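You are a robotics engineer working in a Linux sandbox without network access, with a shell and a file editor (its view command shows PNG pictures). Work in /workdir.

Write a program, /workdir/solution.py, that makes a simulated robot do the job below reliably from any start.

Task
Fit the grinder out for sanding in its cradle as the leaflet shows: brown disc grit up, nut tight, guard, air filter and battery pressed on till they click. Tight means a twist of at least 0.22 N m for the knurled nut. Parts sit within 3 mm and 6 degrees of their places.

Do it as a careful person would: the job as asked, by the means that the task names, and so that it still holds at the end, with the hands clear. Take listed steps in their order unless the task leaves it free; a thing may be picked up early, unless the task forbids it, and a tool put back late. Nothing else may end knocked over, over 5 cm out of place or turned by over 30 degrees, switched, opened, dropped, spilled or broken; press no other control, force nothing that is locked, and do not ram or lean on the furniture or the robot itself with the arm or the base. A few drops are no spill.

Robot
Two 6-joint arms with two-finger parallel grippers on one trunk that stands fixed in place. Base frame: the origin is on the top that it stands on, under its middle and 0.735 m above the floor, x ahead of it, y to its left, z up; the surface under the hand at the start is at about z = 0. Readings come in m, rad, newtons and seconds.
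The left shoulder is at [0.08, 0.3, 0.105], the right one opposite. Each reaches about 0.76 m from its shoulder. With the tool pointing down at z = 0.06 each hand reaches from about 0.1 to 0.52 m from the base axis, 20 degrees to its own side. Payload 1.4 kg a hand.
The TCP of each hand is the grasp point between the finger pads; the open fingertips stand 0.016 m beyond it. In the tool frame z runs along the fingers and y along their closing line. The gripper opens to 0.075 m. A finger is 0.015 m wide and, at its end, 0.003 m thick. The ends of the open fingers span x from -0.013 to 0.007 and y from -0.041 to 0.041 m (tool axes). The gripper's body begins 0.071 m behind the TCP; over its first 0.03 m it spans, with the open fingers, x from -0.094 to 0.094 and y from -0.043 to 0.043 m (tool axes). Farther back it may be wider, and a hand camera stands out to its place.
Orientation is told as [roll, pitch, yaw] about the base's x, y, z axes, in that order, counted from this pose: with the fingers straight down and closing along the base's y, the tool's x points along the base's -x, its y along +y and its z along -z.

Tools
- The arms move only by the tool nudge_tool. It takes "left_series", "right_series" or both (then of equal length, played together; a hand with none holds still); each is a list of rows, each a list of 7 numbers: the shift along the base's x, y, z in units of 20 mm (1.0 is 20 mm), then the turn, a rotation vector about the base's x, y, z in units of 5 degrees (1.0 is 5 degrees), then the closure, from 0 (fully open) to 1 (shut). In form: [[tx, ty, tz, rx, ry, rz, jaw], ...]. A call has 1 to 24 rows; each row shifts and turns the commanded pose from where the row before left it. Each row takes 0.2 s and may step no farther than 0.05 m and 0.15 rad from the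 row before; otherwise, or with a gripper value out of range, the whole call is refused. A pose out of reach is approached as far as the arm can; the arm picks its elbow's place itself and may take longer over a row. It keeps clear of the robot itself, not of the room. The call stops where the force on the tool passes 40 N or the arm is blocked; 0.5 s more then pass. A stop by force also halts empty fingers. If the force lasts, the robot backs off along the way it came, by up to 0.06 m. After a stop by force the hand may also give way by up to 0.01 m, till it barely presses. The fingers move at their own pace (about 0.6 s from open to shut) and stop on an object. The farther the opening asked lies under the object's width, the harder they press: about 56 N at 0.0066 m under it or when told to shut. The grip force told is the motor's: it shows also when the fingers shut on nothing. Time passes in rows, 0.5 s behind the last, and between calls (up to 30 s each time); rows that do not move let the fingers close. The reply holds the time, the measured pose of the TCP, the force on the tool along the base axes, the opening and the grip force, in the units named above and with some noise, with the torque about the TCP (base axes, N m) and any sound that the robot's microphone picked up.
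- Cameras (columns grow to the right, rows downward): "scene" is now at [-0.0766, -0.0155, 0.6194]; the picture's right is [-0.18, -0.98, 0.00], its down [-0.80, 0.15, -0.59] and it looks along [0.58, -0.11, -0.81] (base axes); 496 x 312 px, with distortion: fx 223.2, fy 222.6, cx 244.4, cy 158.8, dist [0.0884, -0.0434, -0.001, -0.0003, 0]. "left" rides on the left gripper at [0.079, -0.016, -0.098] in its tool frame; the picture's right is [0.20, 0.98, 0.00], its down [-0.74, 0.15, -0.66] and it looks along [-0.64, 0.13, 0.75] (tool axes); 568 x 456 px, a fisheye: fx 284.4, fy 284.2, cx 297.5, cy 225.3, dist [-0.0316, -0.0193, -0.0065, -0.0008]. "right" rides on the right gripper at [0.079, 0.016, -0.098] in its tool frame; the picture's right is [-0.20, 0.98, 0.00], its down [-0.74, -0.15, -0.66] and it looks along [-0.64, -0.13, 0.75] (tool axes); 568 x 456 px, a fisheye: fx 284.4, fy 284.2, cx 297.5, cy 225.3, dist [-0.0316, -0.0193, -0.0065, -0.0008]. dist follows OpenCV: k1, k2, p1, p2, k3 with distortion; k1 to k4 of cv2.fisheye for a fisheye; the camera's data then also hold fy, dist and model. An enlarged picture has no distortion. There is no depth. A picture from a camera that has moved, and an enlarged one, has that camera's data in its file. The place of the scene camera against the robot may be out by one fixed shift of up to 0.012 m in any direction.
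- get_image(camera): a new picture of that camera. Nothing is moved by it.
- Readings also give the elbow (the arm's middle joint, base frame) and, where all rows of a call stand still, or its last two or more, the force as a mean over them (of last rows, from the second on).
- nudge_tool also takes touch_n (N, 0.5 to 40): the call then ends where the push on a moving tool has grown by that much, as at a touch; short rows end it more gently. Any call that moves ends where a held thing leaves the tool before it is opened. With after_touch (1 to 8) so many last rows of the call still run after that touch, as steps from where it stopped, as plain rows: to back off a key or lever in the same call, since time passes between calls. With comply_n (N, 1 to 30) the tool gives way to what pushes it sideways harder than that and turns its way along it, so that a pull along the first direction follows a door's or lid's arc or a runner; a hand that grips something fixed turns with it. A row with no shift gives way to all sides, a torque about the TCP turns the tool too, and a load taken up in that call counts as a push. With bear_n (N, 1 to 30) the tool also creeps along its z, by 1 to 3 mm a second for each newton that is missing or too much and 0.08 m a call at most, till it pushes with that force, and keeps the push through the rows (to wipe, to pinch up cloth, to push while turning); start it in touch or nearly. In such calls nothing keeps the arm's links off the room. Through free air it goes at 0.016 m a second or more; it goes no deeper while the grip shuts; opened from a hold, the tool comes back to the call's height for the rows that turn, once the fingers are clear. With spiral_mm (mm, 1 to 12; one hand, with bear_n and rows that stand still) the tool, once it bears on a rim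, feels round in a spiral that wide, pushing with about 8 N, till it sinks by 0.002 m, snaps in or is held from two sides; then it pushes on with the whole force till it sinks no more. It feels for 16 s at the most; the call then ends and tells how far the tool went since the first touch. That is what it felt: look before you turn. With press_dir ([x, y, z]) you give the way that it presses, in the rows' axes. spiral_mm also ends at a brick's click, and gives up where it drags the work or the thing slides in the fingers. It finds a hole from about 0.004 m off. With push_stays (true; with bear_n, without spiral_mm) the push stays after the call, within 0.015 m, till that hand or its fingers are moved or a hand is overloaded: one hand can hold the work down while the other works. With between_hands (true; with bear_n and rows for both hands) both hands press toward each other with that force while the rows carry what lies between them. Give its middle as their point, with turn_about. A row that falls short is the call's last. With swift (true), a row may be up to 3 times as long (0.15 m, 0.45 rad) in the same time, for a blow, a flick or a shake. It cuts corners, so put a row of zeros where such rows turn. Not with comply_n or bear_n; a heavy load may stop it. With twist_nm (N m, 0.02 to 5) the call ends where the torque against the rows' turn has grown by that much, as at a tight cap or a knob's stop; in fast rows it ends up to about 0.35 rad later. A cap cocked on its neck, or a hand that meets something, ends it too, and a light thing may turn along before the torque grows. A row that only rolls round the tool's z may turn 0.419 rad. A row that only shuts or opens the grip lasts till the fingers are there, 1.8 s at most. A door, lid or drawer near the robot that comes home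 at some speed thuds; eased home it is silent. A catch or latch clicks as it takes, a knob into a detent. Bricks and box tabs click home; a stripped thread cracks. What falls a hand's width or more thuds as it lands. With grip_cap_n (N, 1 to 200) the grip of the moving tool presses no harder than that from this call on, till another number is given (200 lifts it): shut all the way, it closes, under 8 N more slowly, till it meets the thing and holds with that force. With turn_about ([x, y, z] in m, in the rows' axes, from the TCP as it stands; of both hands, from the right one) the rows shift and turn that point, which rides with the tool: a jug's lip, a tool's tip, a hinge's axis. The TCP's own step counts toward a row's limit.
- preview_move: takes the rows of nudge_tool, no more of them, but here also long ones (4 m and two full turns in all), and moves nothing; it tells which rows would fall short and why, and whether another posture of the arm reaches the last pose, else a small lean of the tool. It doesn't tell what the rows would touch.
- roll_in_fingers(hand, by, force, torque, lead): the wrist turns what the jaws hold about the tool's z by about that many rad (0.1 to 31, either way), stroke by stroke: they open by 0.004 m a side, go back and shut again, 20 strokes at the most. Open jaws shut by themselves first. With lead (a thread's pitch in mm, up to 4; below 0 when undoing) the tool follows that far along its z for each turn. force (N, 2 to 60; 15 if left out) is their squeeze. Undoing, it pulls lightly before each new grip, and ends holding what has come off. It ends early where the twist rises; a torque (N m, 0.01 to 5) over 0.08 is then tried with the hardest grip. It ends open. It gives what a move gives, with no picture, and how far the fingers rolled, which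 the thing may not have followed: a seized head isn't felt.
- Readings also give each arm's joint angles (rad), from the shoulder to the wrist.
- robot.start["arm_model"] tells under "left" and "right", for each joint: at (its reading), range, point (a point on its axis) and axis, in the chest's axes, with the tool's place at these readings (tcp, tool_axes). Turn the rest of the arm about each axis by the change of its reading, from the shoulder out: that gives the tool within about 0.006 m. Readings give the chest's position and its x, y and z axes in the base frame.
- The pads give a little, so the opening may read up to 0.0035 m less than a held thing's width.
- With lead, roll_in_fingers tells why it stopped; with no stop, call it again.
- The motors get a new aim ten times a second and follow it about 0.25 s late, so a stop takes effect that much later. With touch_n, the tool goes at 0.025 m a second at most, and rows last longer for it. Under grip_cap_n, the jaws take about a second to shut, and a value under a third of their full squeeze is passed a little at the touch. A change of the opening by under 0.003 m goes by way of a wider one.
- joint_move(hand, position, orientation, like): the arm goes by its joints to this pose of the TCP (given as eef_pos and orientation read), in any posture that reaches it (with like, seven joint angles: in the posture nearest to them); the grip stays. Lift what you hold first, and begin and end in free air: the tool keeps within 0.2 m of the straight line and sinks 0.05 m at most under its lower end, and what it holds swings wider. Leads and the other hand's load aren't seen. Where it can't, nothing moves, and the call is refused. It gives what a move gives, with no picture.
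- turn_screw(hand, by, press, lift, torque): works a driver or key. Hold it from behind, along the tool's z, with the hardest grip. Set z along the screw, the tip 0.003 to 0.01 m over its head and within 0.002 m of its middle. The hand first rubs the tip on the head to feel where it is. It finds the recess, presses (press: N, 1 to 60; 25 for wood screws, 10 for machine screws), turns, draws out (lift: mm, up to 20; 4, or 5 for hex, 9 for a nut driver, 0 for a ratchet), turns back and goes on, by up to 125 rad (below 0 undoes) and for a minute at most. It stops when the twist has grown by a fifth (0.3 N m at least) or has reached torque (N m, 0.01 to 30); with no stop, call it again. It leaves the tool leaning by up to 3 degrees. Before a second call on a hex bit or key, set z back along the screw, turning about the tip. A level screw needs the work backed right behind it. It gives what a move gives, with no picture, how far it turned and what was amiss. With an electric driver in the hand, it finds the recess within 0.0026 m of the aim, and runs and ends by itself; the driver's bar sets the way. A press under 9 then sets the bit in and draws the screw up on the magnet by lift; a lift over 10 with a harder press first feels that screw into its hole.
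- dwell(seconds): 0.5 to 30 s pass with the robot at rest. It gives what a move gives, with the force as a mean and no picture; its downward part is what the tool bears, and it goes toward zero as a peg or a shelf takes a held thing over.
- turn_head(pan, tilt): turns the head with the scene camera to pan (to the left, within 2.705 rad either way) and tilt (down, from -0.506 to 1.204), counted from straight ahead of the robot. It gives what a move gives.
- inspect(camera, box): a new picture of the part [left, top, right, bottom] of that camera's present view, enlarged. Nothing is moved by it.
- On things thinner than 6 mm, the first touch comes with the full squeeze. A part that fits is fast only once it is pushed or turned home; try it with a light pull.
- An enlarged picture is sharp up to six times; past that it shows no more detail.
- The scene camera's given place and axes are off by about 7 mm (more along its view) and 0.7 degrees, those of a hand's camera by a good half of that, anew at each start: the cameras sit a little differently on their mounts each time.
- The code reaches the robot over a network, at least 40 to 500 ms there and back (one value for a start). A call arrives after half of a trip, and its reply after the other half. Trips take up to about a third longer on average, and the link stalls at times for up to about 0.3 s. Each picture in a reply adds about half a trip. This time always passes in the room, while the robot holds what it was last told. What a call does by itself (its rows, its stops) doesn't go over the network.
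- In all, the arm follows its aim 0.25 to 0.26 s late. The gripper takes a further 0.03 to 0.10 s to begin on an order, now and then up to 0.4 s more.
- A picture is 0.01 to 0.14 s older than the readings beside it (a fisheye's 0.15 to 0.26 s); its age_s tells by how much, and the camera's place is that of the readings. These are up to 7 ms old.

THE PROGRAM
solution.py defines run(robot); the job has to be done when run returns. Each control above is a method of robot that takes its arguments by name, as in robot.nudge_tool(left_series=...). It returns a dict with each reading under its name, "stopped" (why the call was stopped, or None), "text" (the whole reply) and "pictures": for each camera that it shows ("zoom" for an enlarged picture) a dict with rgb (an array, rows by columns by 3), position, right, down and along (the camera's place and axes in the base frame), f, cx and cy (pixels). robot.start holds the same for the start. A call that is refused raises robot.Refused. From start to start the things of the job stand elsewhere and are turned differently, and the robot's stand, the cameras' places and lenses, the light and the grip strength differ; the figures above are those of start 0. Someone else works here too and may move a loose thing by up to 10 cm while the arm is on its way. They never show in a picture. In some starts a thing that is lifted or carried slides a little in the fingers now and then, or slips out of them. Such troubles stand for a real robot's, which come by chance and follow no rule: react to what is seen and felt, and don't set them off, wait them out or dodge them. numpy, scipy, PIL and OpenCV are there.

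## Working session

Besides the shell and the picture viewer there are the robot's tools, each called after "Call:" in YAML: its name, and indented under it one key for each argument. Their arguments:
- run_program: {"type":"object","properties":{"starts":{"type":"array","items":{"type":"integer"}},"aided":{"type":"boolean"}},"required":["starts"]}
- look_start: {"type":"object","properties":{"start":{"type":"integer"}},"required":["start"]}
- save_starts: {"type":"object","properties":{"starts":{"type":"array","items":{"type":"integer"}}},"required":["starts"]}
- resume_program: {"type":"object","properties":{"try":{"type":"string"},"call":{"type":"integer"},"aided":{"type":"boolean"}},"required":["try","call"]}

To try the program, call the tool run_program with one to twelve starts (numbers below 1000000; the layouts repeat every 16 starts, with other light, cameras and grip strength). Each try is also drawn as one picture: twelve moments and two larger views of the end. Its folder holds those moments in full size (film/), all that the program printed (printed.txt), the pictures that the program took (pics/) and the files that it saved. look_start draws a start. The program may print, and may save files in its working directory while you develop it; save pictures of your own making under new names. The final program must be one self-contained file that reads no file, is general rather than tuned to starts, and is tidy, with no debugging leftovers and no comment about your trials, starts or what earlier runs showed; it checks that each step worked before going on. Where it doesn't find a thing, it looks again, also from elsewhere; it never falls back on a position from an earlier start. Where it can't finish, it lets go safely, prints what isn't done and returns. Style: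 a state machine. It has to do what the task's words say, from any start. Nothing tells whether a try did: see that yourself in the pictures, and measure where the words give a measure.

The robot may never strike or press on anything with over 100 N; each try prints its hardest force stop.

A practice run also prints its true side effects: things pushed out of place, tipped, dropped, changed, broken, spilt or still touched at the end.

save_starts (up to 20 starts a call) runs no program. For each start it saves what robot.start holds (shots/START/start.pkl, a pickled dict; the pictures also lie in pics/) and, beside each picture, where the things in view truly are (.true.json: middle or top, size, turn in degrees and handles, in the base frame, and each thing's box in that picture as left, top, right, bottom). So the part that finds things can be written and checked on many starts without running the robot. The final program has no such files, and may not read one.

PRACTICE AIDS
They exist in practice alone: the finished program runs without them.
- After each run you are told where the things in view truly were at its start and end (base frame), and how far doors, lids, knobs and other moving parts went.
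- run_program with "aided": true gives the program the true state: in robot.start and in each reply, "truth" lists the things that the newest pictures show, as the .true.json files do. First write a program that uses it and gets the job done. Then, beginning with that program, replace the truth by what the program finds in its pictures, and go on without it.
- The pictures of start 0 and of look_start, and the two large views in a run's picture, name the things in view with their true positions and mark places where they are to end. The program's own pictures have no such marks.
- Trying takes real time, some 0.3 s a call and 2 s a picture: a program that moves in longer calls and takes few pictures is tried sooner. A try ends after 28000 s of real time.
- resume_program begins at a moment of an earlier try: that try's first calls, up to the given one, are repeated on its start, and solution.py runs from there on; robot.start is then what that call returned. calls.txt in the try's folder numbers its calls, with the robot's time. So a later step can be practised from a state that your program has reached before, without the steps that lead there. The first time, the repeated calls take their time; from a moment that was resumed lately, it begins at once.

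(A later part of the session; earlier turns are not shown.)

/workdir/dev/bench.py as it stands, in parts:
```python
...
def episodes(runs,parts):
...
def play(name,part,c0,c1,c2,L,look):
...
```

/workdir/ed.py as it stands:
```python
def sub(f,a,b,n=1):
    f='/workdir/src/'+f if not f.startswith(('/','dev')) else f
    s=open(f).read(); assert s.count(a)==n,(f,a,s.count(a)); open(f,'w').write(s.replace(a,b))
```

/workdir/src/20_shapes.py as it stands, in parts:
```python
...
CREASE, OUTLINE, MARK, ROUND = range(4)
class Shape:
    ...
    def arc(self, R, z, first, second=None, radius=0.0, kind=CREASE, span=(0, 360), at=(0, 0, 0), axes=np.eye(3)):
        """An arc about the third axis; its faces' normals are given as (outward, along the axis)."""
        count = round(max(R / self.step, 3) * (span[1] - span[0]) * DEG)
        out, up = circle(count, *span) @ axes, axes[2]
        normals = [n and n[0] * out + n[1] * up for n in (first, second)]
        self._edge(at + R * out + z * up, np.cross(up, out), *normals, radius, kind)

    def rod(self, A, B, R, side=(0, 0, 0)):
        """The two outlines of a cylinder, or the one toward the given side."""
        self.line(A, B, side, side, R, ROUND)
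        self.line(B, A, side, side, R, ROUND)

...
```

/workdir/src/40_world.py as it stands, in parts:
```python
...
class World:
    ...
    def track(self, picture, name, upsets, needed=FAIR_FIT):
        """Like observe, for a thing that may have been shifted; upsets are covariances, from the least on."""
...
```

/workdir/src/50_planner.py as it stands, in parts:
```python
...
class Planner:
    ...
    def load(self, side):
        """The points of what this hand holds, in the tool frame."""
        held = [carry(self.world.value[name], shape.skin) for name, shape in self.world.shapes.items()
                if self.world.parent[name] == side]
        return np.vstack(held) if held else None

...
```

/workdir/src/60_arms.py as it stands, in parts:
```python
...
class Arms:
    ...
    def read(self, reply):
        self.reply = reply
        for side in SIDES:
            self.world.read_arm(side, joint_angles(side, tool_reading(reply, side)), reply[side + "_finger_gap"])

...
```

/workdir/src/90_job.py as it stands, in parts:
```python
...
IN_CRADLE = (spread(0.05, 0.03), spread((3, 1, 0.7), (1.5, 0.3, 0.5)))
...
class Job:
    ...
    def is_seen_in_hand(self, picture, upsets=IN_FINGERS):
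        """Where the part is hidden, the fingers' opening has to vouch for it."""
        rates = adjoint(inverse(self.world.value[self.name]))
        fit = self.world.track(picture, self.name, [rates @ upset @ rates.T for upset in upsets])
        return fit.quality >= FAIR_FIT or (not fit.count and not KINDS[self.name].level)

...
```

```bash
cd /workdir && cat src/20_shapes.py; cat dev/tail.py dev/tail0.py
```

```text
# ---------------------------------------------------------------------------------------------------------------------
# Shapes: edges for the cameras, convex solids for occlusion and clearance. The builders' measures are in mm.
# ---------------------------------------------------------------------------------------------------------------------

CREASE, OUTLINE, MARK, ROUND = range(4)


class Shape:
    """An edge sample holds its place, its direction, the normals of the two faces at it, a radius and a kind."""

    def __init__(self, step=3.0):
        self.step, self.samples, self.solids, self.patches = step, [], [], []

    def _edge(self, P, direction, first, second, radius, kind):
        if second is None:
            second, kind = first, MARK
        columns = (P * MM, unit(direction), unit(first), unit(second), [radius * MM], [kind])
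        self.samples.append(np.hstack([np.broadcast_to(c, (len(P), np.shape(c)[-1])) for c in columns]))

    def line(self, A, B, first, second=None, radius=0.0, kind=CREASE):
        A, B = np.array(A, float), np.array(B, float)
        count = max(2, round(norm(B - A) / self.step))
        self._edge(A + (np.arange(count)[:, None] + 0.5) / count * (B - A), B - A, first, second, radius, kind)

    def arc(self, R, z, first, second=None, radius=0.0, kind=CREASE, span=(0, 360), at=(0, 0, 0), axes=np.eye(3)):
        """An arc about the third axis; its faces' normals are given as (outward, along the axis)."""
        count = round(max(R / self.step, 3) * (span[1] - span[0]) * DEG)
        out, up = circle(count, *span) @ axes, axes[2]
        normals = [n and n[0] * out + n[1] * up for n in (first, second)]
        self._edge(at + R * out + z * up, np.cross(up, out), *normals, radius, kind)

    def rod(self, A, B, R, side=(0, 0, 0)):
        """The two outlines of a cylinder, or the one toward the given side."""
        self.line(A, B, side, side, R, ROUND)
        self.line(B, A, side, side, R, ROUND)

    def solid(self, points):
        self.solids.append(np.array(points, float) * MM)

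    def drum(self, *levels, at=(0, 0, 0)):
        """A round solid through the given (radius, height) pairs."""
        self.solid(np.vstack([at + R * circle(16 if R > 10 else 8) + z * EZ for R, z in levels]))

    def block(self, low, high):
        self.solid(list(product(*zip(low, high))))

    def box(self, corner, opposite, radius=0.0, kind=CREASE, skip=()):
        """A block and its edges, but for those of the faces in skip, given as (axis, 0 or 1)."""
        low, high = np.minimum(corner, opposite) * 1.0, np.maximum(corner, opposite) * 1.0
        ends, axes = np.array([low + radius, high - radius]), np.eye(3)
        for k, a, b in product(range(3), (0, 1), (0, 1)):
            i, j = (k + 1) % 3, (k + 2) % 3
            if (i, a) not in skip and (j, b) not in skip:
                A, B = ends.copy()
                A[i] = B[i] = ends[a, i]
                A[j] = B[j] = ends[b, j]
                self.line(A, B, axes[i] * (2 * a - 1), axes[j] * (2 * b - 1), radius, kind)
        self.block(low + 0.3 * radius, high - 0.3 * radius)

    def patch(self, colour, points):
        """Points at which a picture of the thing shows this colour."""
        self.patches.append((colour, np.array(points, float) * MM))

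    def finish(self, is_round=False):
        self.is_round = is_round
        A = np.vstack(self.samples or [np.zeros((0, 14))])
        self.P, self.direction, self.first, self.second = np.split(A[:, :12], 4, axis=1)
        self.radius, self.kind = A[:, 12:13], A[:, 13]
        faces = [np.unique(ConvexHull(points).equations.round(6), axis=0) for points in self.solids]
        self.planes, self.starts = np.vstack(faces), np.cumsum([0] + [len(f) for f in faces[:-1]])
        corners = np.vstack(self.solids)
        self.low, self.high = corners.min(0), corners.max(0)
        self.middle, self.reach = (self.low + self.high) / 2, norm(self.high - self.low) / 2
        points = np.vstack([corners, self.P])
        self.skin = points[np.unique((points / 0.008).round(), axis=0, return_index=True)[1]]
        return self

    def with_part(self, part, T):
        """This shape together with another that is fixed on it at pose T."""
        whole, A = Shape(), np.vstack(part.samples)
        A[:, :12] = np.hstack([carry(T, part.P), *(v @ T[:3, :3].T for v in (part.direction, part.first, part.second))])
        whole.samples, whole.solids = [*self.samples, A], self.solids + [carry(T, points) for points in part.solids]
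        return whole.finish()

    def contour(self, eye):
        """The edges as seen from the eye: points, outward normals, whether they face it, whether they are outline."""
        sight = unit(self.P - eye)
        a, b = (self.first * sight).sum(1), (self.second * sight).sum(1)
        mean, normal = unit(self.first + self.second), unit(np.cross(self.direction, sight))
        rounded, outward = self.kind == ROUND, (normal * mean).sum(1) >= 0
        outline = rounded | (a * b < 0)
        grazed = unit(normal - sight * self.radius / norm(self.P - eye, axis=1, keepdims=True))
        normal = np.where(rounded[:, None], grazed, np.where(outward[:, None], normal, -normal))
        facing = np.where(rounded, outward, outline | ((np.maximum(a, b) < -0.12) & (self.kind != OUTLINE)))
        facing &= np.abs((self.direction * sight).sum(1)) < 0.97
        return self.P + self.radius * np.where(outline[:, None], normal, mean), normal, facing, outline

    def hides(self, eye, X, slack=0.002):
        """Which of the points X lie behind this thing as seen from the eye."""
        length, sight = norm(X - eye, axis=1), unit(X - eye)
        hidden = norm(np.cross(sight, self.middle - eye), axis=1) < self.reach
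        rate = sight[hidden] @ self.planes[:, :3].T
        rate[np.abs(rate) < 1e-9] = 1e-9
        way = -(self.planes[:, :3] @ eye + self.planes[:, 3]) / rate
        enter = np.maximum.reduceat(np.where(rate < 0, way, -9), self.starts, 1)
        leave = np.minimum.reduceat(np.where(rate > 0, way, 9), self.starts, 1)
        hidden[hidden] = ((enter < leave) & (leave > 0) & (enter < length[hidden, None] - slack)).any(1)
        return hidden

    def distance(self, X, matters):
        """A lower bound of the points' distances from the thing; it is close where they are under matters."""
        distance = np.maximum(self.low - X, X - self.high).max(-1)
        near = distance < matters
        heights = X[near] @ self.planes[:, :3].T + self.planes[:, 3]
        distance[near] = np.maximum(distance[near], np.maximum.reduceat(heights, self.starts, 1).min(1))
        return distance


def lattice(*values):
    return list(product(*values))


def grinder_shape():
    """Origin under the spindle on the table, x toward the battery, y along the side handle."""
    s = Shape()
    s.rod((0, 0, 125), (0, 0, 161.5), 4.6)
    s.arc(4.4, 163.7, (0, 1))
    s.drum((4.7, 121), (4.7, 164))
    s.arc(8.8, 121.7, (0, 1))
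    s.arc(20.1, 119.8, (0, 1), (1, 0), 1.9)
    s.rod((0, 0, 100), (0, 0, 119), 22)
    s.arc(22, 98.6, (0, 1), (1, 0))
    s.drum((22, 98), (22, 121.5))
    head, motor, grip = (33.1, 33.0, 104.9, 16.3), (28.3, 46.8, 102.0, 22.7), (24.4, 49.6, 98.7, 16.0)

    def section(x, half, low, high, r):
        return [(x, side * (half - r + r * np.cos(a)), z + up * r * np.sin(a))
                for side in (-1, 1) for z, up in ((low + r, -1), (high - r, 1)) for a in np.arange(4) * np.pi / 6]

    for x, (half, low, high, r) in ((40.2, head), (115.4, motor)):
        s.line((x, r - half, high), (x, half - r, high), EZ)
        for side, span in ((1, (0, 90)), (-1, (90, 180))):
            s.line((x, side * half, low + r), (x, side * half, high - r), side * EY)
            s.arc(r, 0, (1, 0), span=span, at=(x, side * (half - r), high - r), axes=np.array([EY, EZ, EX]))
    for (x0, x1, (half, low, high, r)), side in product(((20, 50, head), (75, 115, motor), (132, 180, grip)), (-1, 1)):
        for z, up in ((low + r, -1), (high - r, 1)):
            s.line((x0, side * (half - r), z), (x1, side * (half - r), z), side * EY, up * EZ, r, OUTLINE)
    s.solid(section(-31, 12, 45, 85, 8) + section(-15, *head) + section(52, *head))
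    s.solid(section(52, *head) + section(70, *motor))
    s.solid(section(70, *motor) + section(116, *motor))
    s.solid(section(115, *grip) + section(190, *grip))
    s.solid(section(188, *grip) + section(206, 27, 30, 109, 6))
    s.box((205.6, -28.8, 28.3), (215.1, 28.8, 111.4), 1.4)
    for side in (-1, 1):
        s.box((215.1, side * 20.4, 33.3), (223.5, side * 29, 103.5), 0.5)
        s.box((220.4, side * 14.6, 33.3), (223.5, side * 20.4, 103.5), 0.5, skip=[(1, int(side > 0))])
        for x in (136.8 + 5.5 * slot + edge for slot in range(6) for edge in (0, 2.6)):
            s.line((x, side * 24.2, 60), (x, side * 24.2, 84), side * EY)
    s.box((70.4, -32.9, 67.9), (94.7, -22, 80.7), 1.5)
    s.rod((2, 70, 73.6), (2, 120, 73.6), 14.4)
    s.solid([(2 + 15 * x, y, 73.6 + 15 * z) for x, z, _ in circle(8) for y in (30, 135)])
    s.patch("purple", lattice(range(48, 112, 8), (-14, 0, 14), (88, 96)))
    s.patch("dark", lattice(range(125, 200, 10), (-10, 10), (70, 90)) + lattice([2], range(60, 130, 8), [74]))
    s.patch("grey", lattice((-12, 0, 12, 24), (-14, 0, 14), (80, 98)))
    return s.finish()


def cradle_shape():
    """In the frame of a grinder that lies in its place."""
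    s, foot = Shape(4.0), [(2, 0)]
    s.box((-59.4, -60, 0), (235.5, 60, 13.3), 0.3)
    s.box((-47.4, -29.1, 13.3), (-32.3, 29.1, 79.3), 0.3, skip=foot)
    s.box((-33.2, -33.9, 13.3), (11.8, 33.9, 38.3), 0.3, skip=foot)
    for side in (-1, 1):
        s.box((30.8, side * 34.8, 13.3), (56.2, side * 49.6, 83.9), 0.3, skip=foot)
        s.box((196.9, side * 30.5, 13.3), (218.3, side * 45.5, 78.9), 0.3, skip=foot)
        for x in (-47.4, 100.8):
            s.arc(3.6, 15.1, (0, 1), at=(x, side * 48.1, 0))
    return s.finish()


def guard_shape():
    """Origin in the middle of the ring's underside, x toward the shield."""
    s, half = Shape(), (-90, 90)
    s.arc(23, 14.7, (0, 1), (-1, 0), kind=OUTLINE)
    s.arc(23, 0, (0, -1), (-1, 0), kind=OUTLINE)
    s.arc(27.7, 14.7, (0, 1), (1, 0), kind=OUTLINE, span=(90, 270))
    s.arc(27.7, 0, (0, -1), (1, 0))
    s.rod((0, 0, 1), (0, 0, 13.7), 27.7)
    for R, z, first, second in ((58, 53.4, (0, 1), (1, 0)), (56, 53.4, (0, 1), (-1, 0)),
                                (58, 17.4, (1, -1), (1, 0)), (54.2, 13.6, (0, -1), (1, -1))):
        s.arc(R, z, first, second, kind=OUTLINE, span=half)
    s.rod((0, 0, 17.4), (0, 0, 52.4), 58, EX)
    for side in (-1, 1):
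        s.line((0, side * 58, 17.4), (0, side * 58, 53.4), side * EY, -EX, kind=OUTLINE)
        s.line((0, side * 56, 17.4), (0, side * 56, 53.4), -side * EY, -EX, kind=OUTLINE)
        s.line((0, side * 27.7, 14.7), (0, side * 53, 14.7), EZ, -EX, kind=OUTLINE)
        s.line((0, side * 27.7, 13.6), (0, side * 53, 13.6), -EZ, -EX, kind=OUTLINE)
    for radii, heights, first, last, count in (((23.3, 27.7), (0, 14.7), 0, 360, 12), ((27, 55), (13.4, 14.9), *half, 6),
                                               ((56.3, 58), (16, 53.4), *half, 12)):
        angles = np.linspace(first, last, count + 1) * DEG
        for pair in zip(angles, angles[1:]):
            s.solid([(r * np.cos(a), r * np.sin(a), z) for r, a, z in product(radii, pair, heights)])
    s.box((-35.9, -7.9, 0.8), (-27.3, 7.9, 14.4), 1.0, OUTLINE)
    s.patch("dark", np.vstack([R * circle(12, -80, 80) + z * EZ for R, z in ((57, 45), (57, 25), (40, 14))]))
    s.patch("orange", lattice((-33, -30), (-4, 0, 4), (7, 13)))
    return s.finish()


def flange_shape():
    s = Shape(2.0)
    s.arc(5.9, 7.6, (0, 1), (-1, 1))
    s.arc(18.7, 7.3, (0, 1), (1, 0), 0.3)
    s.arc(18.7, 0.3, (0, -1), (1, 0), 0.3)
    s.rod((0, 0, 0.3), (0, 0, 7.3), 19)
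    s.drum((19, 0), (19, 7.6))
    s.patch("grey", np.vstack([R * circle(12) + 7.6 * EZ for R in (9, 15)]))
    return s.finish(is_round=True)


def nut_shape():
    s = Shape(2.0)
    s.arc(5.4, 14, (0, 1), (-1, 0))
    s.arc(18.5, 14, (0, 1), (1, 1))
    s.arc(19.5, 11.5, (1, 1), (1, 0), kind=OUTLINE)
    s.arc(19.5, 2.9, (1, -1), (1, 0), kind=OUTLINE)
    s.arc(16.5, 0, (0, -1), (1, -0.6))
    s.rod((0, 0, 2.9), (0, 0, 11.5), 19.8)
    s.drum((16.3, 0), (19.5, 2.9), (19.5, 11.5), (18.3, 14))
    s.patch("gold", np.vstack([R * circle(12) + z * EZ for R, z in ((9, 14), (15, 14), (16, 6))]))
    return s.finish(is_round=True)


def pad_shape():
    s = Shape()
    s.arc(5, 18, (0, 1), (-1, 0))
    s.arc(49, 17.2, (0, 1), (1, 0), 0.8, OUTLINE)
    s.arc(49.8, 11.5, (0.2, -1), (1, 0))
    s.rod((0, 0, 11.5), (0, 0, 17), 49.8)
    s.arc(17, 0, (0, -1), (1, -0.3))
    s.arc(18.8, 4.7, (0.2, -1), (1, -0.3))
    s.drum((18.8, 4.7), (50, 11.5), (50, 18))
    s.drum((17, 0), (18.8, 4.7))
    s.patch("red", np.vstack([R * circle(16) + 17 * EZ for R in (20, 44)]))
    return s.finish(is_round=True)


def disc_shape(colour):
    s = Shape()
    s.arc(49.6, 0.5, (0.01, 1), (0.01, -1), 0.5)
    s.drum((50, 0), (50, 1))
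    s.patch(colour, np.vstack([R * circle(16) + EZ for R in (20, 44)]))
    return s.finish(is_round=True)


def stand_shape():
    s = Shape()
    s.rod((0, 0, 12), (0, 0, 58), 14.8)
    s.arc(25.1, 6.6, (0, 1), (1, 0), 1.0)
    s.arc(26.1, 0, (0, -1), (1, 0))
    for levels in (((26.1, 0), (26.1, 7.6)), ((15, 0), (15, 60)), ((4, 60), (4, 66))):
        s.drum(*levels)
    return s.finish()


def filter_shape():
    """Origin between its feet, x along the body that it straddles."""
    s = Shape()
    s.box((-20.9, -28.4, 40.4), (20.9, 28.4, 44.1), 1.3, OUTLINE)
    for side in (-1, 1):
        s.box((-20.9, side * 24.6, 0), (20.9, side * 28.4, 40.4), 1.3, OUTLINE, skip=[(2, 1)])
    s.patch("orange", lattice((-17, -6, 6, 17), (-25, -12, 0, 12, 25), [44]) + lattice((-18, 18), (-27, 27), (8, 25)))
    return s.finish()


def battery_shape():
    """Origin in its underside, x away from the tongue."""
    s = Shape()
    s.box((-16.6, -31.3, 0), (27.5, 31.3, 98.6), 4.8, OUTLINE)
    s.box((-25, -20.3, 5.4), (-21.1, 20.3, 74.6), 0.5, OUTLINE)
    s.box((-21.1, -14.1, 5.4), (-16.6, 14.1, 74.6), 0.5, OUTLINE)
    s.box((-12.7, -12.9, 98.1), (1.1, 12.9, 100.6), 0.6, OUTLINE)
    for side in (-1, 1):
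        s.line((19.6, side * 31.3, 6), (19.6, side * 31.3, 90.6), side * EY)
    s.patch("dark", lattice((-11, 22), (-26, 26), (8, 35, 62, 90)) + lattice((8, 16), (-20, 0, 20), [98]))
    s.patch("orange", lattice((-9, -3), (-8, 0, 8), [100]))
    return s.finish()


@lru_cache(maxsize=64)
def hand_shape(gap):
    """In the tool frame, with the fingers this many mm apart."""
    s, outlines = Shape(2.5), ((5.2, 3.1, 16), (6.7, 7.2, -13), (8.5, 19.9, -47.5))
    back = ((-5.8, 0.6, 16), (-19.6, 0.6, 0), (-57.6, 2.3, -48))
    for sign in (-1, 1):
        def at(x, y, z):
            return np.array([x, sign * (gap / 2 + y), z])

        inward, front = -sign * EY, [at(*p) for p in outlines]
        s.line(at(5.2, 0.6, 15), at(8.1, 0.6, -40), EX, inward, kind=OUTLINE)
        s.line(at(5.2, 0.6, 16), at(*back[0]), EZ, inward, kind=OUTLINE)
        s.line(at(5.2, 1.1, 16), at(5.2, 2.6, 16), EZ, EX, kind=OUTLINE)
        for k, (A, B) in enumerate(zip(front, front[1:])):
            s.line(A, B, EX, sign * np.cross(A - B, EX), kind=OUTLINE)
            s.line(at(*back[k]), at(*back[k + 1]), inward, EZ - 1.2 * EX, kind=OUTLINE)
        s.solid([at(x, y, z) for z, xs, thick in ((16, (-5.8, 5.2), 3.1), (0, (-19.6, 6), 5.4), (-13, (-30, 6.7), 7.2))
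                 for x in xs for y in (0.4, thick)])
        s.solid([at(x, y, z) for z, xs, thick in ((-13, (-30, 6.7), 7.2), (-48, (-58, 8.5), 20), (-71, (-80, 9), 23))
                 for x in xs for y in (0.4, thick)])
    s.block((-94, -45, -101), (12, 45, -68))
    return s.finish()


def row_of_balls(A, B, radius, count):
    return [(*p, radius) for p in np.linspace(A, B, count)]


# Balls (x, y, z, radius) that cover the links, by the index of their frames.
LINK_BALLS = {link: np.array(balls) * MM for link, balls in {
    1: row_of_balls((0, 0, 0), (0, 0, 264), 50, 7),
    2: row_of_balls((0, 0, 10), (50, 0, 60), 48, 2) + row_of_balls((90, 0, 60), (215, 0, 60), 40, 5),
    3: row_of_balls((0, -14, 0), (0, 14, 0), 36, 2) + row_of_balls((35, 0, 45), (74, 0, 65), 42, 2),
    4: row_of_balls((-15, 0, 0), (55, 0, 0), 34, 4),
}.items()}


def arm_balls(side, q):
    frames = link_frames(side, q)
    return np.vstack([np.c_[carry(frames[link], balls[:, :3]), balls[:, 3]] for link, balls in LINK_BALLS.items()])


@lru_cache(maxsize=64)
def hand_balls(side, gap):
    """Points on the fingers and balls that cover the rest of the hand and its camera, in the tool frame."""
    balls = []
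    for sign, z in product((-1, 1), (16, 11, 5, -3, -13, -25, -37, -48, -60, -70)):
        front, back, thick = (np.interp(-z, (-16, 0, 13, 48, 71), values) for values in
                              ((5.2, 6, 6.7, 8.5, 9), (-5.8, -19.6, -30, -60, -84), (3.1, 5.4, 7.2, 20, 23)))
        across = np.linspace(back, front, 2 if z > 5 else 3)
        balls += [(x, sign * (gap / 2 + y), z, 0) for x in across for y in (0, thick)]
    balls += [(x, y, -85, 19) for x in (-78, -52, -26, 0) for y in (-30, -10, 10, 30)]
    camera = (87, -17 * SIDES[side], -108)
    balls += row_of_balls((-10, 0, -127), camera, 13, 7) + [(*camera, 24)]
    return np.array(balls) * MM


def pillar_shape(radius, height):
    s = Shape()
    s.drum((radius, 0), (radius, height))
    return s.finish()


def arm_foot_shape():
    s = Shape()
    s.block((-50, -105, 0), (45, 105, 8))
    s.drum((45, 0), (45, 70))
    return s.finish()


def leaflet_shape(width):
    """Origin in the middle of its foot, x toward its back."""
    s = Shape()
    s.solid([(x, y, z) for x, z in ((0, 0), (0, 15), (85, 275), (200, 275), (200, 0)) for y in (-width / 2, width / 2)])
    return s.finish()


TN={'guard':'black guard','flange':'steel flange','nut':'knurled nut','pad':'red backing pad','disc':'brown sanding disc','blue disc':'blue sanding disc','filter':'orange air filter','battery':'battery pack','grinder':'cordless grinder'}
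DEV={'stop':None,'resume':None,'only':None,'script':None}
_J=[None,None]; _T0=time.time()
_LOG=open('dev.txt','w')
def say(*a): print(f"[{_J[1].n:3d} {time.time()-_T0:4.0f}s]",*a,flush=True,file=_LOG)
def _overlay(W,pic,name,q):
    if not hasattr(pic,'im'): pic.im=pic.rgb.copy(); pic.n=_J[1].n; pic.k=0
    T=W.relative(name,pic.camera+' camera')[0]
    u=pic.edges_of(W.shape(name),T,W.hider(W.eye(pic.camera),(name,),pic.camera))[0]
    for p in u: cv2.circle(pic.im,tuple(int(round(v*16)) for v in p),10,(0,255,0) if q>=FAIR_FIT else (255,0,255),-1,cv2.LINE_AA,4)
    pic.k+=1; cv2.putText(pic.im,f"{pic.n} {name} {q:.2f}",(3,13*pic.k),0,0.45,(255,255,0),1)
    os.makedirs('ov',exist_ok=True); cv2.imwrite(f"ov/{pic.n:03d}.jpg",pic.im[...,::-1])
def _wrap_fit(m):
    f0=getattr(World,m)
    def f(W,pic,name,*a,**k):
        if W is not _J[0].world: return f0(W,pic,name,*a,**k)
        c=pic.camera+' camera'; before=W.relative(name,c)[0]; fit=f0(W,pic,name,*a,**k); d=to_twist(inverse(before)@W.relative(name,c)[0])
        say(f"    {m} {pic.camera} {name} q{fit.quality:.2f} n{fit.count} d",d[:3]*1000,d[3:]/DEG); _overlay(W,pic,name,fit.quality)
        return fit
    setattr(World,m,f)
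for _m in('observe','track'): _wrap_fit(_m)
def status():
    J,R=_J; o=''
    if J.to_do and J.name in J.world.shapes and 'grinder' in J.world.shapes:
        T,H=J.world.relative(J.name,'grinder'); sd=np.sqrt(np.diag(H@J.world.covariance@H.T))
        if norm(J.off_seat()[:2])<0.03: o+=f" off {J.off_seat()*1000} sd {sd[:3]*1000} lean {lean_of(T)/DEG:.1f} yaw {yaw_of(T)/DEG:.1f}"
    if J.to_do:
        t=R.truth.get(TN[J.name])
        if t: o+=f" TRUE {np.array(t['centre'])*1000} z{t['foot_top_z'][0]*1000:.0f} tilt {t['tilt']} yaw {t['yaw']}"
    return o+f" gap {J.world.gap[J.side]*1000:.1f} F {np.array(J.arms.reply[J.side+'_force'])}"
def _wrap(cls,m,show):
    f0=getattr(cls,m)
    def f(s,*a,**k):
        r=f0(s,*a,**k); show(s,a,k,r); return r
    f.__name__=m
    setattr(cls,m,f)
_wrap(Job,'look_at_seat',lambda s,a,k,r: say('  seat',status()))
_wrap(Job,'verify',lambda s,a,k,r: say('  verified'))
def _played(s,a,k,r):
    txt=[l for l in s.reply['text'].split('\n') if not l.startswith(('left_','right_','clock','chest','head','left joints','right joints'))]
    if r or txt: say('  PLAY',r,txt)
_wrap(Arms,'play',_played)
def checkpoint(state):
    J,R=_J; W=J.world; os.makedirs('cp',exist_ok=True)
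    take=J.take and dict(vars(J.take),grip=vars(J.take.grip))
    d=dict(state=state,world={k:v for k,v in vars(W).items() if k!='shapes'},shapes=list(W.shapes),gr=(W.shapes['grinder'].samples,W.shapes['grinder'].solids) if 'grinder' in W.shapes else None,leaf=W.shapes['leaflet'].high[1]*2000 if 'leaflet' in W.shapes else 0,
      arms={k:v for k,v in vars(J.arms).items() if k not in('robot','world','reply')},unseen=J.eyes.unseen,lens={c:dict(rgb=np.zeros_like(p.rgb),f=p.focal[0],fy=p.focal[1],cx=p.centre[0],cy=p.centre[1],model=p.model,dist=p.dist) for c,p in J.eyes.lens.items()},
      job={k:v for k,v in vars(J).items() if k not in('world','arms','eyes','planner','chooser','take','tried')},take=take,n=R.n,truth=R.truth)
    import gzip; pickle.dump(d,gzip.open(f'cp/{R.n:03d}.gz','wb'))
def restore(blob):
    import gzip,base64
    J,R=_J; d=pickle.loads(gzip.decompress(base64.b64decode(blob))); W=J.world; W.__dict__.update(d['world'])
    W.shapes={n:KINDS[n].shape if n in KINDS else cradle_shape() if n=='cradle' else leaflet_shape(d['leaf']) if n=='leaflet' else stand_shape() for n in d['shapes']}
    if d.get('gr'): g=Shape(); g.samples,g.solids=d['gr']; W.shapes['grinder']=g.finish()
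    J.arms.__dict__.update(d['arms']); J.eyes.unseen=d['unseen']; J.eyes.lens={c:Picture(c,p) for c,p in d['lens'].items()}
    J.__dict__.update(d['job']); R.n=d['n']; R.truth=d['truth']
    if d['take']: J.take=Take(**dict(d['take'],grip=Grip(**d['take']['grip'])))
    return d['state']
def run(robot):
    R=Logged(robot); 
    if DEV['resume']:
        class A0: start=dict(robot.start)
        if 'left_eef_pos' not in robot.start: R.start=dict({s+k:v for s in SIDES for k,v in(('_eef_pos',[.4,0,.1]),('_orientation',[0,0,0]),('_finger_gap',0.07),('_force',[0,0,0]))},text='')
    J=Job(R); _J[:]=J,R
    if DEV['only']: J.to_do=list(DEV['only'])
    state=getattr(J,restore(DEV['resume'])) if DEV['resume'] else J.survey
    try:
        if DEV['script']: state=DEV['script'](J,state)
        while state:
            checkpoint(state.__name__)
            say('==',state.__name__,J.to_do[:1],J.side,status() if J.to_do else '')
            if DEV['stop'] and DEV['stop'](J,state.__name__): break
            try: state=state()
            except Setback as e: say('SETBACK',e); state=J.recover(e)
    except Exception: say('Traceback',traceback.format_exc()); raise
    finally: R.save()
_wrap(Job,'is_on_seat',lambda s,a,k,r: say('  on_seat',a,r,status()))
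_wrap(Job,'twist',lambda s,a,k,r: say(f"  twist {r:.2f} raw {s.arms.reply[s.side+'_wrist_torque'][2]:.2f} hand",(inverse(s.world.pose('grinder'))@s.world.pose(s.side)@inverse(s.take.grip.tool))[:3,3]*1000,status()))
_wrap(Job,'close_in',lambda s,a,k,r: say('  take',s.side,'direct' if s.take.direct else 'shift',f'{s.take.score:.2f} miss',(inverse(s.take.tool(s.world.pose(s.name)))@s.world.pose(s.side))[:3,3]*1000))
_wrap(Arms,'settle',lambda s,a,k,r: say('  settle miss',(s.world.pose(a[0])-a[1])[:3,3]*1000))
def _lost(J,s):
    if J.setbacks>=DEV.get("setbacks",99): J.setbacks=MOST_SETBACKS
    J.nf=getattr(J,'nf',0)+1 if s=='take_stock' and J.name not in J.world.shapes else getattr(J,'nf',0) if s=='find' else 0
    return J.nf>3
DEV['stop']=_lost
def _gave(J):
    say('GIVE UP',J.name)
    if J.holder in SIDES or 'skip' not in DEV: return _g0(J)
    J.to_do.pop(0); J.tried=[]; J.shifts=J.setbacks=0; return J.find if J.to_do else J.finish
_g0=Job.give_up; _gave.__name__='give_up'; Job.give_up=_gave
def _screw(J):
    if J.turns>DEV.get('turns',99): J.let_go(); J.to_do.pop(0); J.tried=[]; J.shifts=J.setbacks=0; return J.find
    return _s0(J)
_s0=Job.screw; _screw.__name__='screw'; Job.screw=_screw
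_wrap(Arms,'renew_aim',lambda s,a,k,r: 'joint_move'==_J[1].log[-1][0] and say('  renewed',_J[1].log[-1][1],s.reply['text'].split('\n')[-1],s.reply[a[0]+'_eef_pos'],s.reply[a[0]+'_orientation']))

# ======================================= development harness =======================================
import pickle, time, os, sys, traceback
np.set_printoptions(precision=1, suppress=True, linewidth=200)
class Logged:
    def __init__(s, robot):
        s._r, s.log, s.start, s.Refused, s.n, s.truth = robot, [], robot.start, robot.Refused, 0, {}
        s._add('start', {}, robot.start)
    def _add(s, name, kw, r):
        d = {k: v for k, v in r.items()}
        d['pictures'] = {c: dict(p) for c, p in r.get('pictures', {}).items()}
        s.log.append((name, kw, d))
        for t in r.get('truth') or []: s.truth[t['name']] = t
    def __getattr__(s, name):
        def call(**kw):
            r = getattr(s._r, name)(**kw); s.n += 1; s._add(name, kw, r)
            return r
        return call
    def save(s):
        pickle.dump(s.log, open('log.pkl', 'wb'))
```

```bash
cd /workdir && cat dev/bench.py dev/first.py dev/C.py; cat b.sh s.sh q.sh p.sh
```

```text
exec(open('/workdir/dev/C.py').read())
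np.set_printoptions(precision=1,suppress=True)
def episodes(runs,parts):
    for d in sorted(sum((glob.glob(f'/workdir/runs/{r}_start*') for r in runs),[])):
        name=os.path.basename(d); st=[]
        for l in open(d+'/dev.txt'):
            if '] == ' in l: w=l.replace('[',' ').replace(']',' ').split(); st.append((int(w[0]),w[3],w[4].strip("'")))
        log=None
        for k,(c,s,p) in enumerate(st):
            if s=='carry' and p in parts and [x[1] for x in st[k+1:k+3]]==['align','insert'] and len(st)>k+3:
                log=log or pickle.load(open(d+'/log.pkl','rb'))
                yield name,p,c,st[k+2][0],st[k+3][0],log
def truth_off(L,i,part):
    last={}
    for j in range(i+1):
        for t in L[j][2].get('truth') or []: last[t['name']]=t
    g,t=last['cordless grinder'],last[TN[part]]
    G=shift(g['centre'][0]-0.051,g['centre'][1]+0.096)@turn(2,-np.pi/2)
    return carry(inverse(G),np.array([t['centre']]))[0]
def play(name,part,c0,c1,c2,L,look):
    J=cp(name,c0); out=[]
    for i in range(c0+1,c2+1):
        n,k,d=L[i]
        if n in('nudge_tool','joint_move'): J.arms.read(d)
        if n in('inspect','get_image'):
            cam=k['camera']; look(J,Picture(cam,d['pictures']['zoom' if n=='inspect' else cam]))
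            out.append((i,cam,(carry(J.on_grinder(),KINDS[part].shape.middle[None])[0]-truth_off(L,i,part))*1000))
    return out
exec(open('/workdir/dev/C.py').read())
def cases(runs):
    for d in sorted(sum((glob.glob(f'/workdir/runs/{r}_start*') for r in runs),[])):
        name=os.path.basename(d); log=pickle.load(open(d+'/log.pkl','rb')); cps=sorted(int(f[:3]) for f in os.listdir(d+'/cp'))
        for side in SIDES:
            i=next((i for i,(n,k,r) in enumerate(log) if n=='get_image' and k['camera']==side),None)
            if i is None or i<10: continue
            c=max(c for c in cps if c<i)
            if c<5: continue
            J=cp(name,c)
            for n,k,r in log[c+1:i]:
                if side+'_eef_pos' in r: J.arms.read(r)
            ref=cp(name,cps[-1]).world.value[side+' offset']
            yield name,side,i,J,log[i][2]['pictures'][side],ref
if __name__=='__main__':
    out=[]
    for name,side,i,J,pic,ref in cases(['034','035']):
        d=dict(vars(J.world)); out.append((name,side,i,ref,pic))
        print(name,side,i,(ref*1000).round())
exec(open('/workdir/dev/D.py').read())
import gzip
class _FakeRobot:
    start=dict({s+k:v for s in SIDES for k,v in(('_eef_pos',[.4,0.3*SIDES[s],.1]),('_orientation',[0,0,0]),('_finger_gap',0.07),('_force',[0,0,0]))},text='')
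def cp(run,call):
    f=(glob.glob(f'/workdir/runs/{run}/cp/{call:03d}.gz')+glob.glob(f'/workdir/runs/{run}*/cp/{call:03d}.gz'))[0]; d=pickle.load(gzip.open(f))
    J=Job(_FakeRobot()); W=J.world; W.__dict__.update(d['world'])
    W.shapes={n:KINDS[n].shape if n in KINDS else cradle_shape() if n=='cradle' else leaflet_shape(d['leaf']) if n=='leaflet' else stand_shape() for n in d['shapes']}
    if d.get('gr'): g=Shape(); g.samples,g.solids=d['gr']; W.shapes['grinder']=g.finish()
    J.arms.__dict__.update(d['arms']); J.eyes.unseen=d['unseen']; J.eyes.lens={c:Picture(c,p) for c,p in d['lens'].items()}
    J.__dict__.update(d['job']); J.truth=d['truth']
    if d['take']: J.take=Take(**dict(d['take'],grip=Grip(**d['take']['grip'])))
    return J
#!/bin/sh
# b.sh RUN: setbacks etc. of all starts of a batch
for d in $(ls -d /workdir/runs/$1_start* | sort -V); do n=$(basename $d); echo "--- $n: $(tail -1 $(/workdir/f.sh $n) | cut -c1-60)"; /workdir/s.sh $n 125 | grep -v "verified\|take_stock\| take \|fitted out"; done
#!/bin/sh
# s.sh RUN: only the notable events
grep -h "SETBACK\|PLAY\|GIVE\|verified\|Traceback\|Error\|== drag\|== set_aside\|  take \|== take_stock\|Not done\|fitted out" $(/workdir/f.sh $1) | sed -e 's/  */ /g' -e 's/\[ /[/g' -e 's/ F \[.*//' -e 's/; the commanded.*//' -e 's/ sd \[[^]]*\]//' | grep -v "PLAY None ..heard: snap..$" | cut -c1-${2:-150}
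#!/bin/sh
# q.sh RUN from to: compact
/workdir/p.sh $1 ${2:-0} ${3:-9999} 300 | grep -v "track\|observe\|^Setback" | sed -e 's/ F \[.*//' -e "s/\['\([a-z]*\)'\]/\1/" -e 's/np.float64(\(0\.[0-9]\{4\}\)[0-9]*)/\1/' | awk '/== (find|approach|close_in|grasp|lift|align|insert|press|release|verify|screw)/{print $1,$2,$4,$5,$6; next} {print}' | cut -c1-${4:-135}
#!/bin/sh
# p.sh RUN [from to]: short view of a run's prints
f=$(/workdir/f.sh $1)
sed -e 's/ sd \[[^]]*\]//' -e 's/  */ /g' -e 's/\[ /[/g' $f | awk -v a=${2:-0} -v b=${3:-99999} '{n=$1; gsub(/\[/,"",n); if (n+0>=a && n+0<=b || n+0==0) print}' | cut -c1-${4:-170}
```

```bash
cd /workdir && cat > /tmp/e.py <<'E'
from ed import sub
sub('20_shapes.py','''    s.arc(5.4, 14, (0, 1), (-1, 0))
    s.arc(18.5, 14, (0, 1), (1, 1))
    s.arc(19.5, 11.5, (1, 1), (1, 0), kind=OUTLINE)
    s.arc(19.5, 2.9, (1, -1), (1, 0), kind=OUTLINE)
    s.arc(16.5, 0, (0, -1), (1, -0.6))
    s.rod((0, 0, 2.9), (0, 0, 11.5), 19.8)''','''    s.arc(5.2, 14, (0, 1), (-1, 0))
    s.arc(18.15, 14, (0, 1), (1, 1))
    s.arc(19.4, 11.5, (1, 1), (1, 0), kind=OUTLINE)
    s.arc(19.1, 2.9, (1, -1), (1, 0), kind=OUTLINE)
    s.arc(15.95, 0, (0, -1), (1, -0.6))
    s.rod((0, 0, 2.9), (0, 0, 11.5), 19.5)''')
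E
PYTHONPATH=. python3 /tmp/e.py; cat dev/D.py | head -30; cat > /tmp/b.py <<'E'
exec(open('/workdir/dev/bench.py').read())
def look(J,pic):
    J.world.track(pic,'grinder',IN_CRADLE); J.is_seen_in_hand(pic)
for name,p,c0,c1,c2,L in episodes(['034','035'],['nut']):
    out=play(name,p,c0,c1,c2,L,look)
    print(name,' | '.join(f"{cam[0]}{e}" for i,cam,e in out[-4:]))
E
time python3 /tmp/b.py
```

```text
exec(open('/workdir/dev/L.py').read())
TN={'guard':'black guard','flange':'steel flange','nut':'knurled nut','pad':'red backing pad','disc':'brown sanding disc','blue disc':'blue sanding disc','filter':'orange air filter','battery':'battery pack'}
def survey(s):
    L=loadrun(7 if s<24 else 8,s); tr={}
    for n,k,d in L:
        for t in d.get('truth') or []: tr[t['name']]=t
    W=World(); last=[d for n,k,d in L if 'left_eef_pos' in d][-1]
    for h in SIDES: W.read_arm(h,joint_angles(h,tool_reading(last,h)),last[h+'_finger_gap'])
    Z=[d['pictures']['zoom'] for n,k,d in L if n=='inspect']; pic=Picture.joined([Picture('scene',z) for z in Z])
    W.put('scene camera',camera_pose(Z[0]),spread((6,6,12),0.6))
    return W,pic,tr
def true_pose(tr,k):
    t=tr[TN[k]]; return shift(*t['centre'][:2],t['foot_top_z'][0])@turn(2,t['yaw']*DEG)@shift({'guard':-.0095,'battery':-.002}.get(k,0))
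def overlay(W,pic,names,im=None,col=(0,255,0)):
    im=pic.rgb.copy() if im is None else im
    for n in names:
        T=W.relative(n,pic.camera+' camera')[0]
        u=pic.edges_of(W.shape(n),T,W.hider(W.eye(pic.camera),(n,),pic.camera))[0]
        for p in u: cv2.circle(im,tuple(int(round(v*16)) for v in p),12,col,-1,cv2.LINE_AA,4)
    return im
def crop(W,pic,im,X,r=70,k=3):
    u=pic.project(carry(inverse(W.eye(pic.camera)),np.array([X])))[0].astype(int)
    return cv2.resize(np.pad(im,((r,r),(r,r),(0,0)))[u[1]:u[1]+2*r,u[0]:u[0]+2*r],None,fx=k,fy=k,interpolation=cv2.INTER_CUBIC)
def layout(s,done=()):
    W,pic,tr=survey(s); W.joints={h:PARK.copy() for h in SIDES}
    for n in 'left','right': pass
    E=Eyes(None,W); X,shown=E.in_view(pic,TABLE[::3,::3]); E.find_leaflet(pic,pic.colour_layers(X[shown])['white'])
    g=tr['cordless grinder']['centre']; G=shift(0.36,g[1]+0.096)@turn(2,-np.pi/2); C=spread(1,1)
    W.add('grinder',KINDS['grinder'].shape,G,C); W.add('cradle',cradle_shape(),G,C)
    for k in TN:
034_start0 s[ 0.4  0.2 -1. ] | l[-0.1  0.9 -1.3] | l[ 0.4  0.6 -1.5] | s[ 0.2  0.5 -1.4]
034_start11 s[-0.5 -0.2 -0.8] | l[ 0.6  0.3 -0.6] | l[ 0.1 -1.  -0.8] | s[ 0.  -1.  -0.7]
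034_start12 s[ 0.1 -0.  -0.6] | l[ 1.1  0.9 -1.4] | l[ 0.8 -0.1 -1. ] | s[ 0.7 -0.1 -0.9]
034_start13 s[-0.8  0.8 -1.4] | r[-0.6  1.6 -1. ] | r[-0.3  0.9 -1.2] | s[-0.1  0.4 -1.3]
034_start14 r[-0.1  0.7 -1.3] | s[ 0.8  2.5 -2. ] | r[ 0.4  1.7 -0.8] | s[ 0.7  3.4 -1.3]
034_start15 s[ 0.4  2.1 -2.4] | r[-0.4  1.  -1.5] | r[-0.2  0.9 -1.3] | s[-0.1  0.7 -1.2]
034_start7 s[-0.1  0.7 -0.8] | r[-0.6  0.7 -0.7] | r[-0.4  0.9 -1.1] | s[-0.1  0.5 -1.1]
034_start8 s[ 0.1 -0.  -0.9] | l[ 0.5  0.2 -0.8] | l[ 0.2 -0.9 -0.7] | s[ 0.1 -0.9 -0.7]
035_start32 s[ 0.2  0.2 -0.9] | l[-0.7  0.6 -0.3] | l[ 0.8 -0.9  0.1] | s[ 1.1 -0.6 -0.3]
035_start33 s[18.1 29.5 -4.5] | r[18.7 29.  -4.2] | r[18.4 29.  -3.2] | s[18.4 29.  -3.2]
035_start34 r[ 0.7 -1.1 -0.2] | s[ 0.6 -0.9 -0.2] | r[ 1.2 -1.2 -0.2] | s[ 1.2 -1.2 -0.2]
035_start34 r[-2.   3.5 -6.8] | s[-1.9  3.6 -6.7] | r[-0.9  3.1 -6.7] | s[-1.   3.6 -6.8]
035_start35 s[-0.5  2.4 -1.4] | r[-0.6  2.5 -1.6] | r[-0.5  2.  -1.3] | s[-0.1  1.3 -1.3]
035_start36 r[ 0.3 -0.1 -0.4] | s[ 0.1  0.1 -0.3] | r[ 0.1 -0.3 -0.2] | s[-0.1 -0.3 -0.1]
035_start38 r[ 0.2  1.5 -0.8] | s[ 0.4  1.3 -0.7] | r[-0.5  0.2 -0.6] | s[-0.5  0.2 -0.5]
035_start39 s[-0.  -0.7 -0.6] | r[-0.3 -0.3 -0.1] | r[-0.1  0.4 -0.7] | s[ 0.2  0.1 -0.7]
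035_start40 r[-0.2  0.8 -1.1] | s[ 0.3  0.2 -1.1] | r[-0.6  1.  -1. ] | s[ 0.3  0.  -0.7]
035_start41 s[-0.4  0.9 -0.8] | r[-0.   1.  -0.6] | r[-0.2  0.9 -1. ] | s[-0.1  0.6 -1. ]
035_start42 s[-0.1  0.3 -0.8] | l[ 0.3  0.1 -0.7] | l[ 0.3  0.8 -0.5] | s[ 0.4  0.7 -0.6]
035_start43 s[-0.7 -0.4 -0.8] | l[-0.2 -0.2 -0.3] | l[-0.2  0.1 -0.7] | s[-0.3 -0.1 -0.4]
real	1m39.644s
user	2m26.054s
sys	0m2.308s
```

```bash
cd /workdir && cat > /tmp/e.py <<'E'
from ed import sub
sub('20_shapes.py','s.arc(18.15, 14','s.arc(18.2, 14')
sub('20_shapes.py','s.arc(19.4, 11.5','s.arc(19.45, 11.5')
sub('20_shapes.py','s.arc(19.1, 2.9','s.arc(19.2, 2.9')
sub('20_shapes.py','s.arc(15.95, 0','s.arc(16.05, 0')
sub('20_shapes.py','(0, 0, 11.5), 19.5)','(0, 0, 11.5), 19.55)')
E
PYTHONPATH=. python3 /tmp/e.py
cat > /tmp/drops.py <<'E'
import glob,pickle,os,numpy as np
for d in sorted(glob.glob('/workdir/runs/0[23]*_start*')):
    f=d+'/log.pkl'
    if not os.path.exists(f): continue
    try: L=pickle.load(open(f,'rb'))
    except Exception as e: continue
    for i,(n,k,r) in enumerate(L):
        if 'left the tool' in (r.get('text') or ''):
            side='left' if 'left_series' in k else 'right'
            # find the grasp
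            g=max([j for j in range(i) if 'grip_cap_n' in L[j][1]] or [0])
            print(os.path.basename(d),i,side,'t',round(r['clock'],1),'since grasp',round(r['clock']-L[g][2]['clock'],1),'calls',i-g,'pos',np.round(r[side+'_eef_pos'],3),'grasp pos',np.round(L[g][2][side+'_eef_pos'],3),'gap',L[g][2][side+'_finger_gap'],[l for l in r['text'].split('\n') if 'left the' in l or 'heard' in l])
E
python3 /tmp/drops.py 2>&1 | cut -c1-330; du -sh runs; df -h /workdir | tail -1
```

```text
021_start2 21 left t 675.6 since grasp 18.2 calls 11 pos [0.375 0.077 0.181] grasp pos [0.36  0.089 0.172] gap 0.0378 ['stopped in row 4 (left hand): the held thing left the tool; the commanded pose is now the measured one']
025_start4 276 right t 734.5 since grasp 4.3 calls 1 pos [0.354 0.106 0.198] grasp pos [0.357 0.092 0.188] gap 0.0396 ['stopped in row 19 (right hand): the held thing left the tool; the commanded pose is now the measured one']
025_start4 289 right t 768.0 since grasp 3.0 calls 1 pos [0.345 0.092 0.199] grasp pos [0.355 0.093 0.192] gap 0.0393 ['stopped in row 12 (right hand): the held thing left the tool; the commanded pose is now the measured one']
025_start4 319 right t 851.9 since grasp 4.0 calls 1 pos [0.33  0.087 0.187] grasp pos [0.356 0.093 0.183] gap 0.0398 ['stopped in row 17 (right hand): the held thing left the tool; the commanded pose is now the measured one']
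025_start4 348 right t 924.8 since grasp 4.8 calls 1 pos [0.344 0.106 0.198] grasp pos [0.356 0.097 0.185] gap 0.0396 ['stopped in row 21 (right hand): the held thing left the tool; the commanded pose is now the measured one']
025_start4 361 right t 958.4 since grasp 4.0 calls 1 pos [0.329 0.09  0.186] grasp pos [0.356 0.096 0.183] gap 0.039 ['stopped in row 17 (right hand): the held thing left the tool; the commanded pose is now the measured one']
025_start4 390 right t 1028.8 since grasp 3.2 calls 1 pos [0.351 0.106 0.2  ] grasp pos [0.356 0.094 0.188] gap 0.0389 ['stopped in row 14 (right hand): the held thing left the tool; the commanded pose is now the measured one']
030_start1 65 left t 177.3 since grasp 7.4 calls 3 pos [0.265 0.115 0.218] grasp pos [0.24  0.134 0.018] gap 0.0345 ['heard: thud', 'stopped in row 14 (left hand): the held thing left the tool; the commanded pose is now the measured one']
030_start1 176 right t 440.8 since grasp 3.7 calls 1 pos [ 0.316 -0.277  0.072] grasp pos [ 0.316 -0.277  0.017] gap 0.0384 ['stopped in row 11 (right hand): the held thing left the tool; the commanded pose is now the measured one']
035_start34 55 left t 118.1 since grasp 6.2 calls 3 pos [ 0.284 -0.041  0.221] grasp pos [ 0.26  -0.083  0.02 ] gap 0.034 ['heard: thud', 'stopped in row 11 (left hand): the held thing left the tool; the commanded pose is now the measured one']
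035_start36 239 right t 582.8 since grasp 7.4 calls 3 pos [ 0.396 -0.186  0.237] grasp pos [ 0.421 -0.19   0.105] gap 0.0437 ['stopped in row 9 (right hand): the held thing left the tool; the commanded pose is now the measured one']
035_start37 101 left t 236.2 since grasp 2.4 calls 1 pos [0.29  0.291 0.166] grasp pos [0.289 0.292 0.124] gap 0.0085 ['stopped in row 9 (left hand): the held thing left the tool; the commanded pose is now the measured one']
035_start43 113 right t 290.7 since grasp 2.6 calls 1 pos [ 0.298 -0.197  0.057] grasp pos [ 0.297 -0.198  0.018] gap 0.0363 ['stopped in row 9 (right hand): the held thing left the tool; the commanded pose is now the measured one']
4.5G	runs
/dev/vda        252G  6.0G   76G   8% /
```

```bash
cd /workdir && for d in runs/03[345]_start*; do grep -h "\(track\|observe\) \(left\|right\) grinder" $d/dev.txt 2>/dev/null | awk -v d=$(basename $d) '{for(i=1;i<=NF;i++){if($i~/^q[01]\./)q=substr($i,2); if($i~/^n[0-9]+$/)n=substr($i,2)}; if(q+0<0.5 && n+0>0) printf "%s:%s/%s ", $1 $2, q, n; c++} END{print "  <"d, c">"}'; done | sed -e 's/\[//g' -e 's/[0-9]*s\]//g' | cut -c1-400; cat dev/L.py
```

```text
  <033_start10 >
  <033_start9 >
  <034_start0 41>
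:0.43/275 :0.49/461 :0.49/355   <034_start11 46>
  <034_start12 43>
  <034_start13 39>
:0.47/308   <034_start14 46>
  <034_start15 47>
:0.49/344   <034_start7 40>
:0.46/59   <034_start8 40>
:0.49/366   <035_start32 43>
:0.36/287 :0.33/267 :0.35/248 :0.32/180 :0.44/307 :0.30/574 :0.30/322   <035_start33 36>
  <035_start34 48>
  <035_start35 45>
  <035_start36 43>
  <035_start37 20>
:0.47/287   <035_start38 47>
:0.35/423   <035_start39 40>
  <035_start40 41>
  <035_start41 40>
  <035_start42 43>
  <035_start43 44>
import glob,pickle,time,json,os,sys
for _f in sorted(glob.glob('/workdir/src/*.py')): exec(compile(open(_f).read(),_f,'exec'))
np.set_printoptions(precision=4,suppress=True,linewidth=190)
def loadrun(run,start): return pickle.load(open(glob.glob(f'/workdir/runs/{run:03d}_start{start}/log.pkl')[0],'rb'))
def sheet(ims,cols,out='/tmp/a.png',scale=1):
    h=max(i.shape[0] for i in ims);w=max(i.shape[1] for i in ims);r=(len(ims)+cols-1)//cols
    M=np.zeros((h*r,w*cols,3),np.uint8)
    for k,i in enumerate(ims): M[k//cols*h:k//cols*h+i.shape[0],k%cols*w:k%cols*w+i.shape[1]]=i
    if scale!=1: M=cv2.resize(M,None,fx=scale,fy=scale,interpolation=cv2.INTER_AREA)
    cv2.imwrite(out,M[...,::-1])
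```

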